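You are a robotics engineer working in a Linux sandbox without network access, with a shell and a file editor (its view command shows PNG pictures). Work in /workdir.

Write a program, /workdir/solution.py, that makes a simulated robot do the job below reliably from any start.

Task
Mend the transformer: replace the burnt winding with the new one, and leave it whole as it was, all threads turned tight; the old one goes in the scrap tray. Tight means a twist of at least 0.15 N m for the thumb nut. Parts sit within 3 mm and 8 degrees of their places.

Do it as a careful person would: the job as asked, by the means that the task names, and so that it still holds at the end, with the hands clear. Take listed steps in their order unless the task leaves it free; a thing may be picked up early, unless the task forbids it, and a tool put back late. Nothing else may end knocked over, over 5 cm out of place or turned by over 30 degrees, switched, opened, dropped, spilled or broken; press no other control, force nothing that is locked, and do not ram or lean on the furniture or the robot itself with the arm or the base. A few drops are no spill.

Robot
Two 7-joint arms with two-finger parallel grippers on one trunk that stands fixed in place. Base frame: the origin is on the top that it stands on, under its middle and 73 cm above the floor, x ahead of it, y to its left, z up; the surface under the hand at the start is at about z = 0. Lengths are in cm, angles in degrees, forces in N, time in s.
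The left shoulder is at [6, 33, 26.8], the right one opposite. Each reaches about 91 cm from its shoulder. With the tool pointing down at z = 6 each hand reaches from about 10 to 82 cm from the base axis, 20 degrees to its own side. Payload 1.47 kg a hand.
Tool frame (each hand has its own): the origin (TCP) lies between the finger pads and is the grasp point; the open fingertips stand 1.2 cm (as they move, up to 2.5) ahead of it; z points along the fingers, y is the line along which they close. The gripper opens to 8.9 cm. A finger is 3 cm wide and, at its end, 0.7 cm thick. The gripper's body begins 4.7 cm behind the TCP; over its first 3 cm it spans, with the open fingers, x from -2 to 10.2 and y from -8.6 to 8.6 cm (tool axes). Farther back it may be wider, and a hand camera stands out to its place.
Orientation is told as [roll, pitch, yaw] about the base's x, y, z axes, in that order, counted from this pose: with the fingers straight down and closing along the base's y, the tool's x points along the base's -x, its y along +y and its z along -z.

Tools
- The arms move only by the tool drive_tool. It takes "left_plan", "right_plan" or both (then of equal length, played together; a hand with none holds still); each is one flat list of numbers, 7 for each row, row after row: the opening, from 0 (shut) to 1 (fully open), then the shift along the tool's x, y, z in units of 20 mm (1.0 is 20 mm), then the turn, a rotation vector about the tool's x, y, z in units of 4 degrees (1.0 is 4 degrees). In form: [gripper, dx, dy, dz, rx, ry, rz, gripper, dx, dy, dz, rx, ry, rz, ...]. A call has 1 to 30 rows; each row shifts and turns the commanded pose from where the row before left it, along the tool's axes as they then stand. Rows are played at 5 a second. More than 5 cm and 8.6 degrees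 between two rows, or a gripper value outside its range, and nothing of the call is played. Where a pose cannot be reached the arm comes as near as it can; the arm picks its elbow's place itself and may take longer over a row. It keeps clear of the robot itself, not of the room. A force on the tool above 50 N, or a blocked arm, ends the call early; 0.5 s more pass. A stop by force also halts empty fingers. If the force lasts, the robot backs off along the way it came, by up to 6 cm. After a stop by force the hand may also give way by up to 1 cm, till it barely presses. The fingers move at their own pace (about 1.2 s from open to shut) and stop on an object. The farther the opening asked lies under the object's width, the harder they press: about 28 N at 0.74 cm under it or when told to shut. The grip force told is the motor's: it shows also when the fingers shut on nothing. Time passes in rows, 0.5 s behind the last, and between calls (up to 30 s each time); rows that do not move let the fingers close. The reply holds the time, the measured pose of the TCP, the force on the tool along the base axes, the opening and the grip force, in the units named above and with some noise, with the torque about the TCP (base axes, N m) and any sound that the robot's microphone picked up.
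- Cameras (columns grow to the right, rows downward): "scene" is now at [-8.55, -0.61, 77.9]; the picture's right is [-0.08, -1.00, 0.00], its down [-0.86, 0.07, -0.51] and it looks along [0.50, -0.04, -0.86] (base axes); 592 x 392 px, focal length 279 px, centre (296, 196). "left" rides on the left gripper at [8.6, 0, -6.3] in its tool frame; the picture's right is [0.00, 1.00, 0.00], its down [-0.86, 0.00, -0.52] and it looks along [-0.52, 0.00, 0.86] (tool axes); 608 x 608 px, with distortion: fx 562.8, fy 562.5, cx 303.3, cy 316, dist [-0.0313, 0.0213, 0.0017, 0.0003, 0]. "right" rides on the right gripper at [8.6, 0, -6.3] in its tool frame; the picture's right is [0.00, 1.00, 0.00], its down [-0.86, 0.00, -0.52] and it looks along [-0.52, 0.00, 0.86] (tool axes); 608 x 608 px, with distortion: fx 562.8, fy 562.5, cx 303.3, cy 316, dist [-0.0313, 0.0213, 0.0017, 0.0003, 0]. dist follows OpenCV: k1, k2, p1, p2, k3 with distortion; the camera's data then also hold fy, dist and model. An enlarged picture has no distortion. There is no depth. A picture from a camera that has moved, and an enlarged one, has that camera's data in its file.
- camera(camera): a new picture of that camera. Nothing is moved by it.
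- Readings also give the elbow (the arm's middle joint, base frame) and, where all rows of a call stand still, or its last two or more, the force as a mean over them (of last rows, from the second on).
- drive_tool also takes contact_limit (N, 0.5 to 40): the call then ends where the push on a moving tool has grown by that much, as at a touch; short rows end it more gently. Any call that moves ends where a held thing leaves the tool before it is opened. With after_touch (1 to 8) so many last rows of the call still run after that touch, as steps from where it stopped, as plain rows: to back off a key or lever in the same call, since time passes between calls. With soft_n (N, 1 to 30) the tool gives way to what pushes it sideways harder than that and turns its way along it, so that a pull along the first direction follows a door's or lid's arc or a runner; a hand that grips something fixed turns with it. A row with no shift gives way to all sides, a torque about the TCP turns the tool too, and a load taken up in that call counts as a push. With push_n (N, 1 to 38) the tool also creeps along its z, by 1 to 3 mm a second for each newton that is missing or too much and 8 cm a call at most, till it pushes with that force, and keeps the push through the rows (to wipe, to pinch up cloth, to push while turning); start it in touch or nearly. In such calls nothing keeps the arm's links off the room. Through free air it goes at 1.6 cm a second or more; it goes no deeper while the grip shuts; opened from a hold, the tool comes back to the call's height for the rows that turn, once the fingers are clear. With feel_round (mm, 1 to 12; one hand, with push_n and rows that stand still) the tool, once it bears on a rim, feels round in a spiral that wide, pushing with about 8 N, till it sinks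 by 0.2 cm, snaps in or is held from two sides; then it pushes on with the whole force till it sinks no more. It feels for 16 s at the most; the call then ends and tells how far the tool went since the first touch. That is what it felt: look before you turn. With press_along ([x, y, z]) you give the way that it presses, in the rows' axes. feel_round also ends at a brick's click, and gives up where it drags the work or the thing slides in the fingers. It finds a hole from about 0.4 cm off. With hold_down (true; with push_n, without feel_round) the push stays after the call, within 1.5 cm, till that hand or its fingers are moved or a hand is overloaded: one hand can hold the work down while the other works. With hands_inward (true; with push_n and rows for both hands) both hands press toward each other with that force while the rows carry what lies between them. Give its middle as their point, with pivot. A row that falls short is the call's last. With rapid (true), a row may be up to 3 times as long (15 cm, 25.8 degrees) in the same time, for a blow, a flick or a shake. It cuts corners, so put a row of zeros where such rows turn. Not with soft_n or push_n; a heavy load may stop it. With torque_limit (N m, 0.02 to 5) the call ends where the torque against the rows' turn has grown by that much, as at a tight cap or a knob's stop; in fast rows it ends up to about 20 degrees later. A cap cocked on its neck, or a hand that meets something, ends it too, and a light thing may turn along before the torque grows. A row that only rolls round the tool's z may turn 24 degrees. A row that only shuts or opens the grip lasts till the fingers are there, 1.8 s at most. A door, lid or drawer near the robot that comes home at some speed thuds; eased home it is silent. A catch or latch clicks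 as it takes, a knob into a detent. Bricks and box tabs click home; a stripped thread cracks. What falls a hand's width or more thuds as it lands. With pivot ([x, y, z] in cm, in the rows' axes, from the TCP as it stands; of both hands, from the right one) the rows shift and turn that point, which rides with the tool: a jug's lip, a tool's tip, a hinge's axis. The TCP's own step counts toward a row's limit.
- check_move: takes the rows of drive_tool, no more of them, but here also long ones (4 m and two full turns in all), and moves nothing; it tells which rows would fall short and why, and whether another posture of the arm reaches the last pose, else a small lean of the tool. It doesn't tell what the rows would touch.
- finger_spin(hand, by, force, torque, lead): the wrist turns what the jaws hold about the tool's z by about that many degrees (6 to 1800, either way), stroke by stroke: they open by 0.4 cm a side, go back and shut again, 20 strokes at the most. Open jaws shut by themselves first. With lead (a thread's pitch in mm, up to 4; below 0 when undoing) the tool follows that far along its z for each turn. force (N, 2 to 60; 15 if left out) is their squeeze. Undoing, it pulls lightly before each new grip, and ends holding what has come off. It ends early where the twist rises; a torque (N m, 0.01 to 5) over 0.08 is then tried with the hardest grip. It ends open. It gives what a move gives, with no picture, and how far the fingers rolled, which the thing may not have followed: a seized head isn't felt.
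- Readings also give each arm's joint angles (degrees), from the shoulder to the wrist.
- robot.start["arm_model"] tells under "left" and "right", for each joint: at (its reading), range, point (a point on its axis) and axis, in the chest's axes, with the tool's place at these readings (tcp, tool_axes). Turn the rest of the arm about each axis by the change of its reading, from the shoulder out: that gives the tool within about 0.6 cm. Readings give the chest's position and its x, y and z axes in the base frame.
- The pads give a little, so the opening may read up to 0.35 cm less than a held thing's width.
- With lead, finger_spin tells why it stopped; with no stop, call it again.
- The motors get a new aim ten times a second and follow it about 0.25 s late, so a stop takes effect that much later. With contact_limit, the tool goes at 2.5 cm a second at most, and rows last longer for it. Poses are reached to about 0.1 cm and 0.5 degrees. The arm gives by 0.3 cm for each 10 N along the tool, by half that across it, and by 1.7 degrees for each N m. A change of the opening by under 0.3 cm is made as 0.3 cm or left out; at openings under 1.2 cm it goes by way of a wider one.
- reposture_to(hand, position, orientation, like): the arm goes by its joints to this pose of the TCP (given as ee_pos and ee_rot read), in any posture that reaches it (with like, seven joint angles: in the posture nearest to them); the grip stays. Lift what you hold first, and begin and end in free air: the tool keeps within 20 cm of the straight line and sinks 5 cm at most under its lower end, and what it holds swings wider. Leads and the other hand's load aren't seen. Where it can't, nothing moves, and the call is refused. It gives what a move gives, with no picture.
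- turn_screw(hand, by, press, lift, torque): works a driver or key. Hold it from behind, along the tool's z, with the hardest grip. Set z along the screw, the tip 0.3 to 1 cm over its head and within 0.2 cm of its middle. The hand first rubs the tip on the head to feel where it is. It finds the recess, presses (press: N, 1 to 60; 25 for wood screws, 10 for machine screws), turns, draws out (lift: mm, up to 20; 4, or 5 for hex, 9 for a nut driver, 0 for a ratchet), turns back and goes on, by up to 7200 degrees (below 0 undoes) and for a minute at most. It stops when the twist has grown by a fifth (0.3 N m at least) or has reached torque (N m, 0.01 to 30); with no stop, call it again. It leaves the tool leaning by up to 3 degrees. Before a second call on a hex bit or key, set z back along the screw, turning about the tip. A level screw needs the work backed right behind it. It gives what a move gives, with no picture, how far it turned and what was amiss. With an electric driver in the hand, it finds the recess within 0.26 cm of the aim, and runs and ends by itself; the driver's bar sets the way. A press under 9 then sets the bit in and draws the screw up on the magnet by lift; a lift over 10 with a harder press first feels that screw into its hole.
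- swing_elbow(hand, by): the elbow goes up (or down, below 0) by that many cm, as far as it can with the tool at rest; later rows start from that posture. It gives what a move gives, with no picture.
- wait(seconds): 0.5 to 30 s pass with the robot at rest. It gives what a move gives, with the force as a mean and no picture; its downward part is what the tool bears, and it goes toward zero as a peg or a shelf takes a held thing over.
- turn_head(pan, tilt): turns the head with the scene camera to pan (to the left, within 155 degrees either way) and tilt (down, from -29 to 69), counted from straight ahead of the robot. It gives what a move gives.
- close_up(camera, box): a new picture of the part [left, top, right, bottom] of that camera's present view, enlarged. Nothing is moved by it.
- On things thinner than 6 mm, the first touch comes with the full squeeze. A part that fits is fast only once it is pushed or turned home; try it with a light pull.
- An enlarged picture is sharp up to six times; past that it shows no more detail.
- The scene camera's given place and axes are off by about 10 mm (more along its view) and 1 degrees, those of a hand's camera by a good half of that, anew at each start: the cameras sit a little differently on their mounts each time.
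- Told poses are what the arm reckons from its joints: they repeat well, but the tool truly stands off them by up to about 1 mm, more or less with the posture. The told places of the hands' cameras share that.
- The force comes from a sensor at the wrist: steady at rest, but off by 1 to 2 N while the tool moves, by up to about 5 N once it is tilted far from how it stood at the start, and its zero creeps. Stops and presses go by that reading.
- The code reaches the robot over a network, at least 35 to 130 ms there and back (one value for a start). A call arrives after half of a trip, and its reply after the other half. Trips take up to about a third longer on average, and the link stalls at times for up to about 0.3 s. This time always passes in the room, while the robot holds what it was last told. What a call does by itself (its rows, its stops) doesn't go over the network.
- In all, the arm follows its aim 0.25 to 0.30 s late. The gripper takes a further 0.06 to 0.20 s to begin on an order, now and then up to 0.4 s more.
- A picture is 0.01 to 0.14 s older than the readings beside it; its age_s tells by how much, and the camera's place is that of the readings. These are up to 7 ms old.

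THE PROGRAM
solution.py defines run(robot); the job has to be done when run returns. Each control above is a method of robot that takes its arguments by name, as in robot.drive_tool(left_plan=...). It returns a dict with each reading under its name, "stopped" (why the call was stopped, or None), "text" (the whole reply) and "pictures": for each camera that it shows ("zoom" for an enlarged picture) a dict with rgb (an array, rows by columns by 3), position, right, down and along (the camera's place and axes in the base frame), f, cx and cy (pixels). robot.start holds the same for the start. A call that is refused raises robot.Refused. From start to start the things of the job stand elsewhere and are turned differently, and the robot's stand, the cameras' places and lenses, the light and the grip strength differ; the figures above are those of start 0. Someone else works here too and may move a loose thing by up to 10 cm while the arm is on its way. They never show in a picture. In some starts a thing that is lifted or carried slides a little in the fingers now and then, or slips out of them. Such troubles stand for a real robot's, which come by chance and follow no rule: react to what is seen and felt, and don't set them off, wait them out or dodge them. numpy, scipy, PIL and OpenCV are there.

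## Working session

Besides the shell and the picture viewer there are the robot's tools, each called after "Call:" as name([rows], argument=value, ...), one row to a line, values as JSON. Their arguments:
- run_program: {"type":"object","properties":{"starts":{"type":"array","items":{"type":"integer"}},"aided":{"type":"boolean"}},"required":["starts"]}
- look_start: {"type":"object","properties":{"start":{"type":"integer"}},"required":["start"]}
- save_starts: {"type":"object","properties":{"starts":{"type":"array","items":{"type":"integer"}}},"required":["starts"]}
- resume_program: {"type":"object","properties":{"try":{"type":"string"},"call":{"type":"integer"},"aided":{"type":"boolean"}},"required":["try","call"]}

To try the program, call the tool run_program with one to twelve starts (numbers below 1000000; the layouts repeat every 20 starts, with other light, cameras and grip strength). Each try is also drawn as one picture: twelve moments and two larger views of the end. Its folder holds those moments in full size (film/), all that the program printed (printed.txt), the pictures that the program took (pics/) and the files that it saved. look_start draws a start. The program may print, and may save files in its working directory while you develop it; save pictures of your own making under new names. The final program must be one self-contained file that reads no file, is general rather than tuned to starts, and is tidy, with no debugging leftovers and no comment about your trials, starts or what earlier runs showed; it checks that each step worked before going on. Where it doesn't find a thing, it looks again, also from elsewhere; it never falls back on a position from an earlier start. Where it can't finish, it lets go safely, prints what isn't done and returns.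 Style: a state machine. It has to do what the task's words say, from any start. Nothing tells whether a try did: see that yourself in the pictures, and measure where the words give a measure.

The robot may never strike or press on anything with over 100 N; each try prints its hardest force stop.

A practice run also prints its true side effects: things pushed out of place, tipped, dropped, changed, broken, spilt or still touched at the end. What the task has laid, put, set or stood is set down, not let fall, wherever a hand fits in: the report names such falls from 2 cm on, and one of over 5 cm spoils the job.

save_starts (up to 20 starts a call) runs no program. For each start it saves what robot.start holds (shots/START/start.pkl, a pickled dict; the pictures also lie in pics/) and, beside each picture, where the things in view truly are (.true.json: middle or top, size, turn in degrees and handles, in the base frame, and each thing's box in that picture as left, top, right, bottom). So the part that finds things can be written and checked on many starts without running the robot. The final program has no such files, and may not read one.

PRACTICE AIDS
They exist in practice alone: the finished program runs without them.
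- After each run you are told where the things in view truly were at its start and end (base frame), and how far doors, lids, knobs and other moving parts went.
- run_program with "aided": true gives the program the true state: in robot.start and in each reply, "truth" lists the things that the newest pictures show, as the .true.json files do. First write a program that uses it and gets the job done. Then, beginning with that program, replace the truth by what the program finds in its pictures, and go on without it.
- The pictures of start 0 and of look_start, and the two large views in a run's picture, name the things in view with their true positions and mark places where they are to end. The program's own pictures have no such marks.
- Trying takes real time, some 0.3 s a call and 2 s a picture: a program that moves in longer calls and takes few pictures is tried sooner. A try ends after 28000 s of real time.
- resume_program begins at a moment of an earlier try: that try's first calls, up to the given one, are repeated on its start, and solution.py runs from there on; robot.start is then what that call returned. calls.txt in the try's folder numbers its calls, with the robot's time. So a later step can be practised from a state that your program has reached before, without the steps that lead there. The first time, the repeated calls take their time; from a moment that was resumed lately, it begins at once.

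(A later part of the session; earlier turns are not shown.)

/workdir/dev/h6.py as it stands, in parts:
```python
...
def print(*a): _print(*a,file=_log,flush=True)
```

View /tmp/z.png

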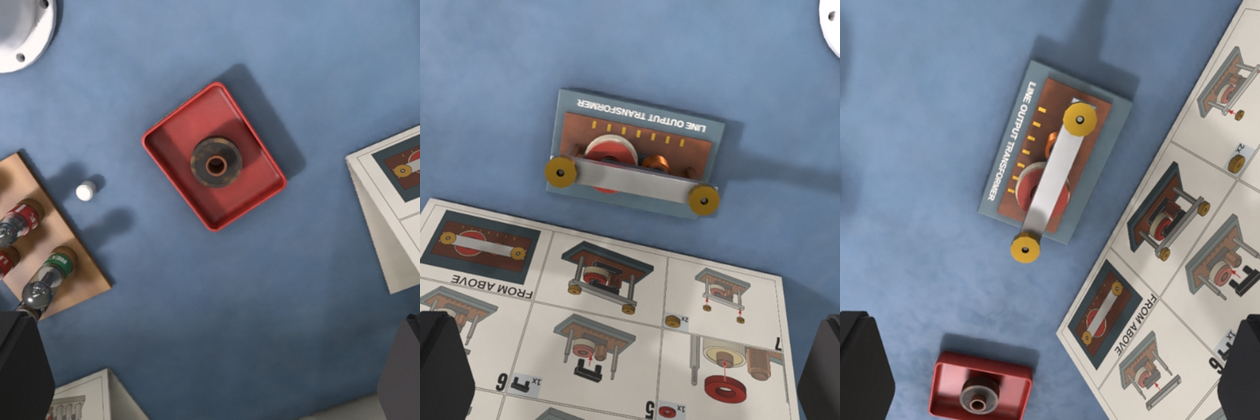

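Call:
resume_program(try="068_start239", call=669, aided=true)

```text
start 239: the program ran to its end; ended at 1221 s after 45 calls; force stops 0; side effects: none; picture: runs/069_start239/film.png
truly, at the start (base frame, cm): copper coil middle [20.8, 5.2, 5.1], turned -90.0 degrees; new winding middle [25.3, -15.1, 1.7], turned -50.0 degrees; red insulating collar middle [20.8, 0.8, 6.3], turned -90.0 degrees; upper ferrite core middle [20.8, 3.0, 6.8], turned -90.0 degrees; clamp bar middle [20.8, 3.0, 9.1], turned -90.0 degrees; thumb nut middle [20.8, 9.0, 10.3], turned -90.0 degrees; thumb nut middle [20.8, -3.0, 10.3], turned -90.0 degrees; burnt winding middle [20.8, 0.8, 5.1], turned -90.0 degrees; scrap top [5.8, -16.4, 0.4], turned 47.0 degrees; leaflet middle [44.7, -1.3, 13.3], turned -87.0 degrees; transformer frame middle [20.8, 3.0, 5.3], turned -90.0 degrees; green valve middle [26.6, -52.0, 5.4], turned -45.0 degrees; white top cap middle [20.8, -45.0, 0.9], turned 90.0 degrees; red valve middle [20.0, -52.0, 4.6], turned -130.0 degrees; black valve middle [29.8, -58.0, 6.3], turned -105.0 degrees
truly, at the end (base frame, cm): copper coil middle [20.7, 5.2, 5.1], turned -89.0 degrees; new winding middle [20.7, 0.8, 5.1], turned -47.0 degrees; red insulating collar middle [20.7, 0.8, 6.3], turned -90.0 degrees; upper ferrite core middle [20.8, 3.0, 6.8], turned -89.0 degrees; clamp bar middle [20.7, 3.1, 9.1], turned -89.0 degrees; thumb nut middle [20.6, 9.0, 10.3], turned -34.0 degrees; thumb nut middle [20.7, -3.0, 10.3], turned 8.0 degrees; burnt winding middle [6.6, -15.6, 2.1], turned -103.0 degrees; scrap top [5.8, -16.4, 0.4], turned 47.0 degrees; transformer frame middle [20.7, 3.0, 5.3], turned -90.0 degrees; leaflet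 middle [44.7, -1.3, 13.3], turned -87.0 degrees; scrap tray middle [5.8, -16.4, 1.3], turned 47.0 degrees
nut at [20.6, 9.0, 10.3] yaw -96.0
   20 0.15 the twist at the wrist rose to the torque asked for yaw -96.0
   -20 0.15 the twist at the wrist rose to the torque asked for yaw -93.0
   -20 0.2 the twist at the wrist rose to the torque asked for yaw -90.0
   -20 0.25 None yaw -74.0
   -20 0.3 None yaw -54.0
   -20 0.4 None yaw -34.0
nut at [20.7, -3.0, 10.3] yaw 5.0
   20 0.15 the twist at the wrist rose to the torque asked for yaw 5.0
   -20 0.15 the twist at the wrist rose to the torque asked for yaw 5.0
   -20 0.2 the twist at the wrist rose to the torque asked for yaw 6.0
   -20 0.25 None yaw 7.0
   -20 0.3 None yaw 7.0
   -20 0.4 None yaw 8.0
```

Call:
resume_program(try="067_start230", call=624, aided=true)

```text
start 230: the program ran to its end; ended at 1131 s after 45 calls; force stops 0; side effects: none; picture: runs/070_start230/film.png
truly, at the start (base frame, cm): copper coil middle [25.8, 5.2, 5.1], turned -90.0 degrees; new winding middle [10.6, -11.9, 1.7], turned 85.0 degrees; red insulating collar middle [25.8, 0.8, 6.3], turned -90.0 degrees; upper ferrite core middle [25.8, 3.0, 6.8], turned -90.0 degrees; clamp bar middle [25.8, 3.0, 9.1], turned -90.0 degrees; thumb nut middle [25.8, 9.0, 10.3], turned -90.0 degrees; thumb nut middle [25.8, -3.0, 10.3], turned -90.0 degrees; burnt winding middle [25.8, 0.8, 5.1], turned -90.0 degrees; scrap top [28.3, -16.6, 0.4], turned -102.0 degrees; leaflet middle [52.3, 1.5, 13.3], turned -79.0 degrees; scrap tray middle [28.3, -16.6, 1.3], turned -102.0 degrees; transformer frame middle [25.8, 3.0, 5.3], turned -90.0 degrees
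truly, at the end (base frame, cm): copper coil middle [25.8, 5.2, 5.1], turned -90.0 degrees; new winding middle [25.8, 0.8, 5.1], turned 132.0 degrees; red insulating collar middle [25.8, 0.9, 6.3], turned -94.0 degrees; upper ferrite core middle [25.8, 3.0, 6.8], turned -90.0 degrees; clamp bar middle [25.8, 3.0, 9.1], turned -90.0 degrees; thumb nut middle [25.8, 9.0, 10.3], turned -70.0 degrees; thumb nut middle [25.8, -3.0, 10.3], turned -18.0 degrees; burnt winding middle [28.3, -16.6, 2.1], turned -71.0 degrees; scrap top [28.3, -16.6, 0.4], turned -102.0 degrees; transformer frame middle [25.8, 3.0, 5.3], turned -90.0 degrees; scrap tray middle [28.3, -16.6, 1.3], turned -102.0 degrees; leaflet middle [52.3, 1.5, 13.3], turned -79.0 degrees
nut at [25.8, 9.0, 10.3] yaw -130.0
   20 0.15 the twist at the wrist rose to the torque asked for yaw -131.0
   -20 0.15 the twist at the wrist rose to the torque asked for yaw -127.0
   -20 0.2 the twist at the wrist rose to the torque asked for yaw -125.0
   -20 0.25 None yaw -110.0
   -20 0.3 None yaw -90.0
   -20 0.4 None yaw -70.0
nut at [25.8, -3.0, 10.3] yaw -72.0
   20 0.15 the twist at the wrist rose to the torque asked for yaw -72.0
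   -20 0.15 the twist at the wrist rose to the torque asked for yaw -73.0
   -20 0.2 the twist at the wrist rose to the torque asked for yaw -69.0
   -20 0.25 None yaw -59.0
   -20 0.3 None yaw -38.0
   -20 0.4 None yaw -18.0
```

```bash
cd /workdir; cp dev/final_v3.py solution.py; md5sum solution.py runs/06[678]_*/solution.py | awk '{print $1}' | sort | uniq -c; python3 -c "import solution; print(solution.run)"; rm -rf __pycache__; grep -n -i -E "truth|open\(|pickle|debug|trial" solution.py; tail -4 solution.py; for d in runs/06[678]_*; do [ -s $d/printed.txt ] && { echo "$d:"; cat $d/printed.txt; }; done
```

```text
     21 e056f685f8815a6ce25cb4a301362676
<function run at 0x7fd40b77c9a0>


def run(robot):
    Job(robot).run()
runs/066_start227:
unscrew: no room to turn the second thumb nut
pick: the new winding is not where it was
runs/067_start228:
pick: the second thumb nut is not where it was
runs/067_start229:
pick: the first thumb nut slipped out
runs/067_start230:
set_down: the second thumb nut slipped out
pick: the new winding slipped out
runs/067_start234:
calibrate: the transformer is not seen from enough sides
pick: the new winding is not where it was
insert: no room to turn the second thumb nut
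runs/068_start237:
pick: the new winding is not where it was
```

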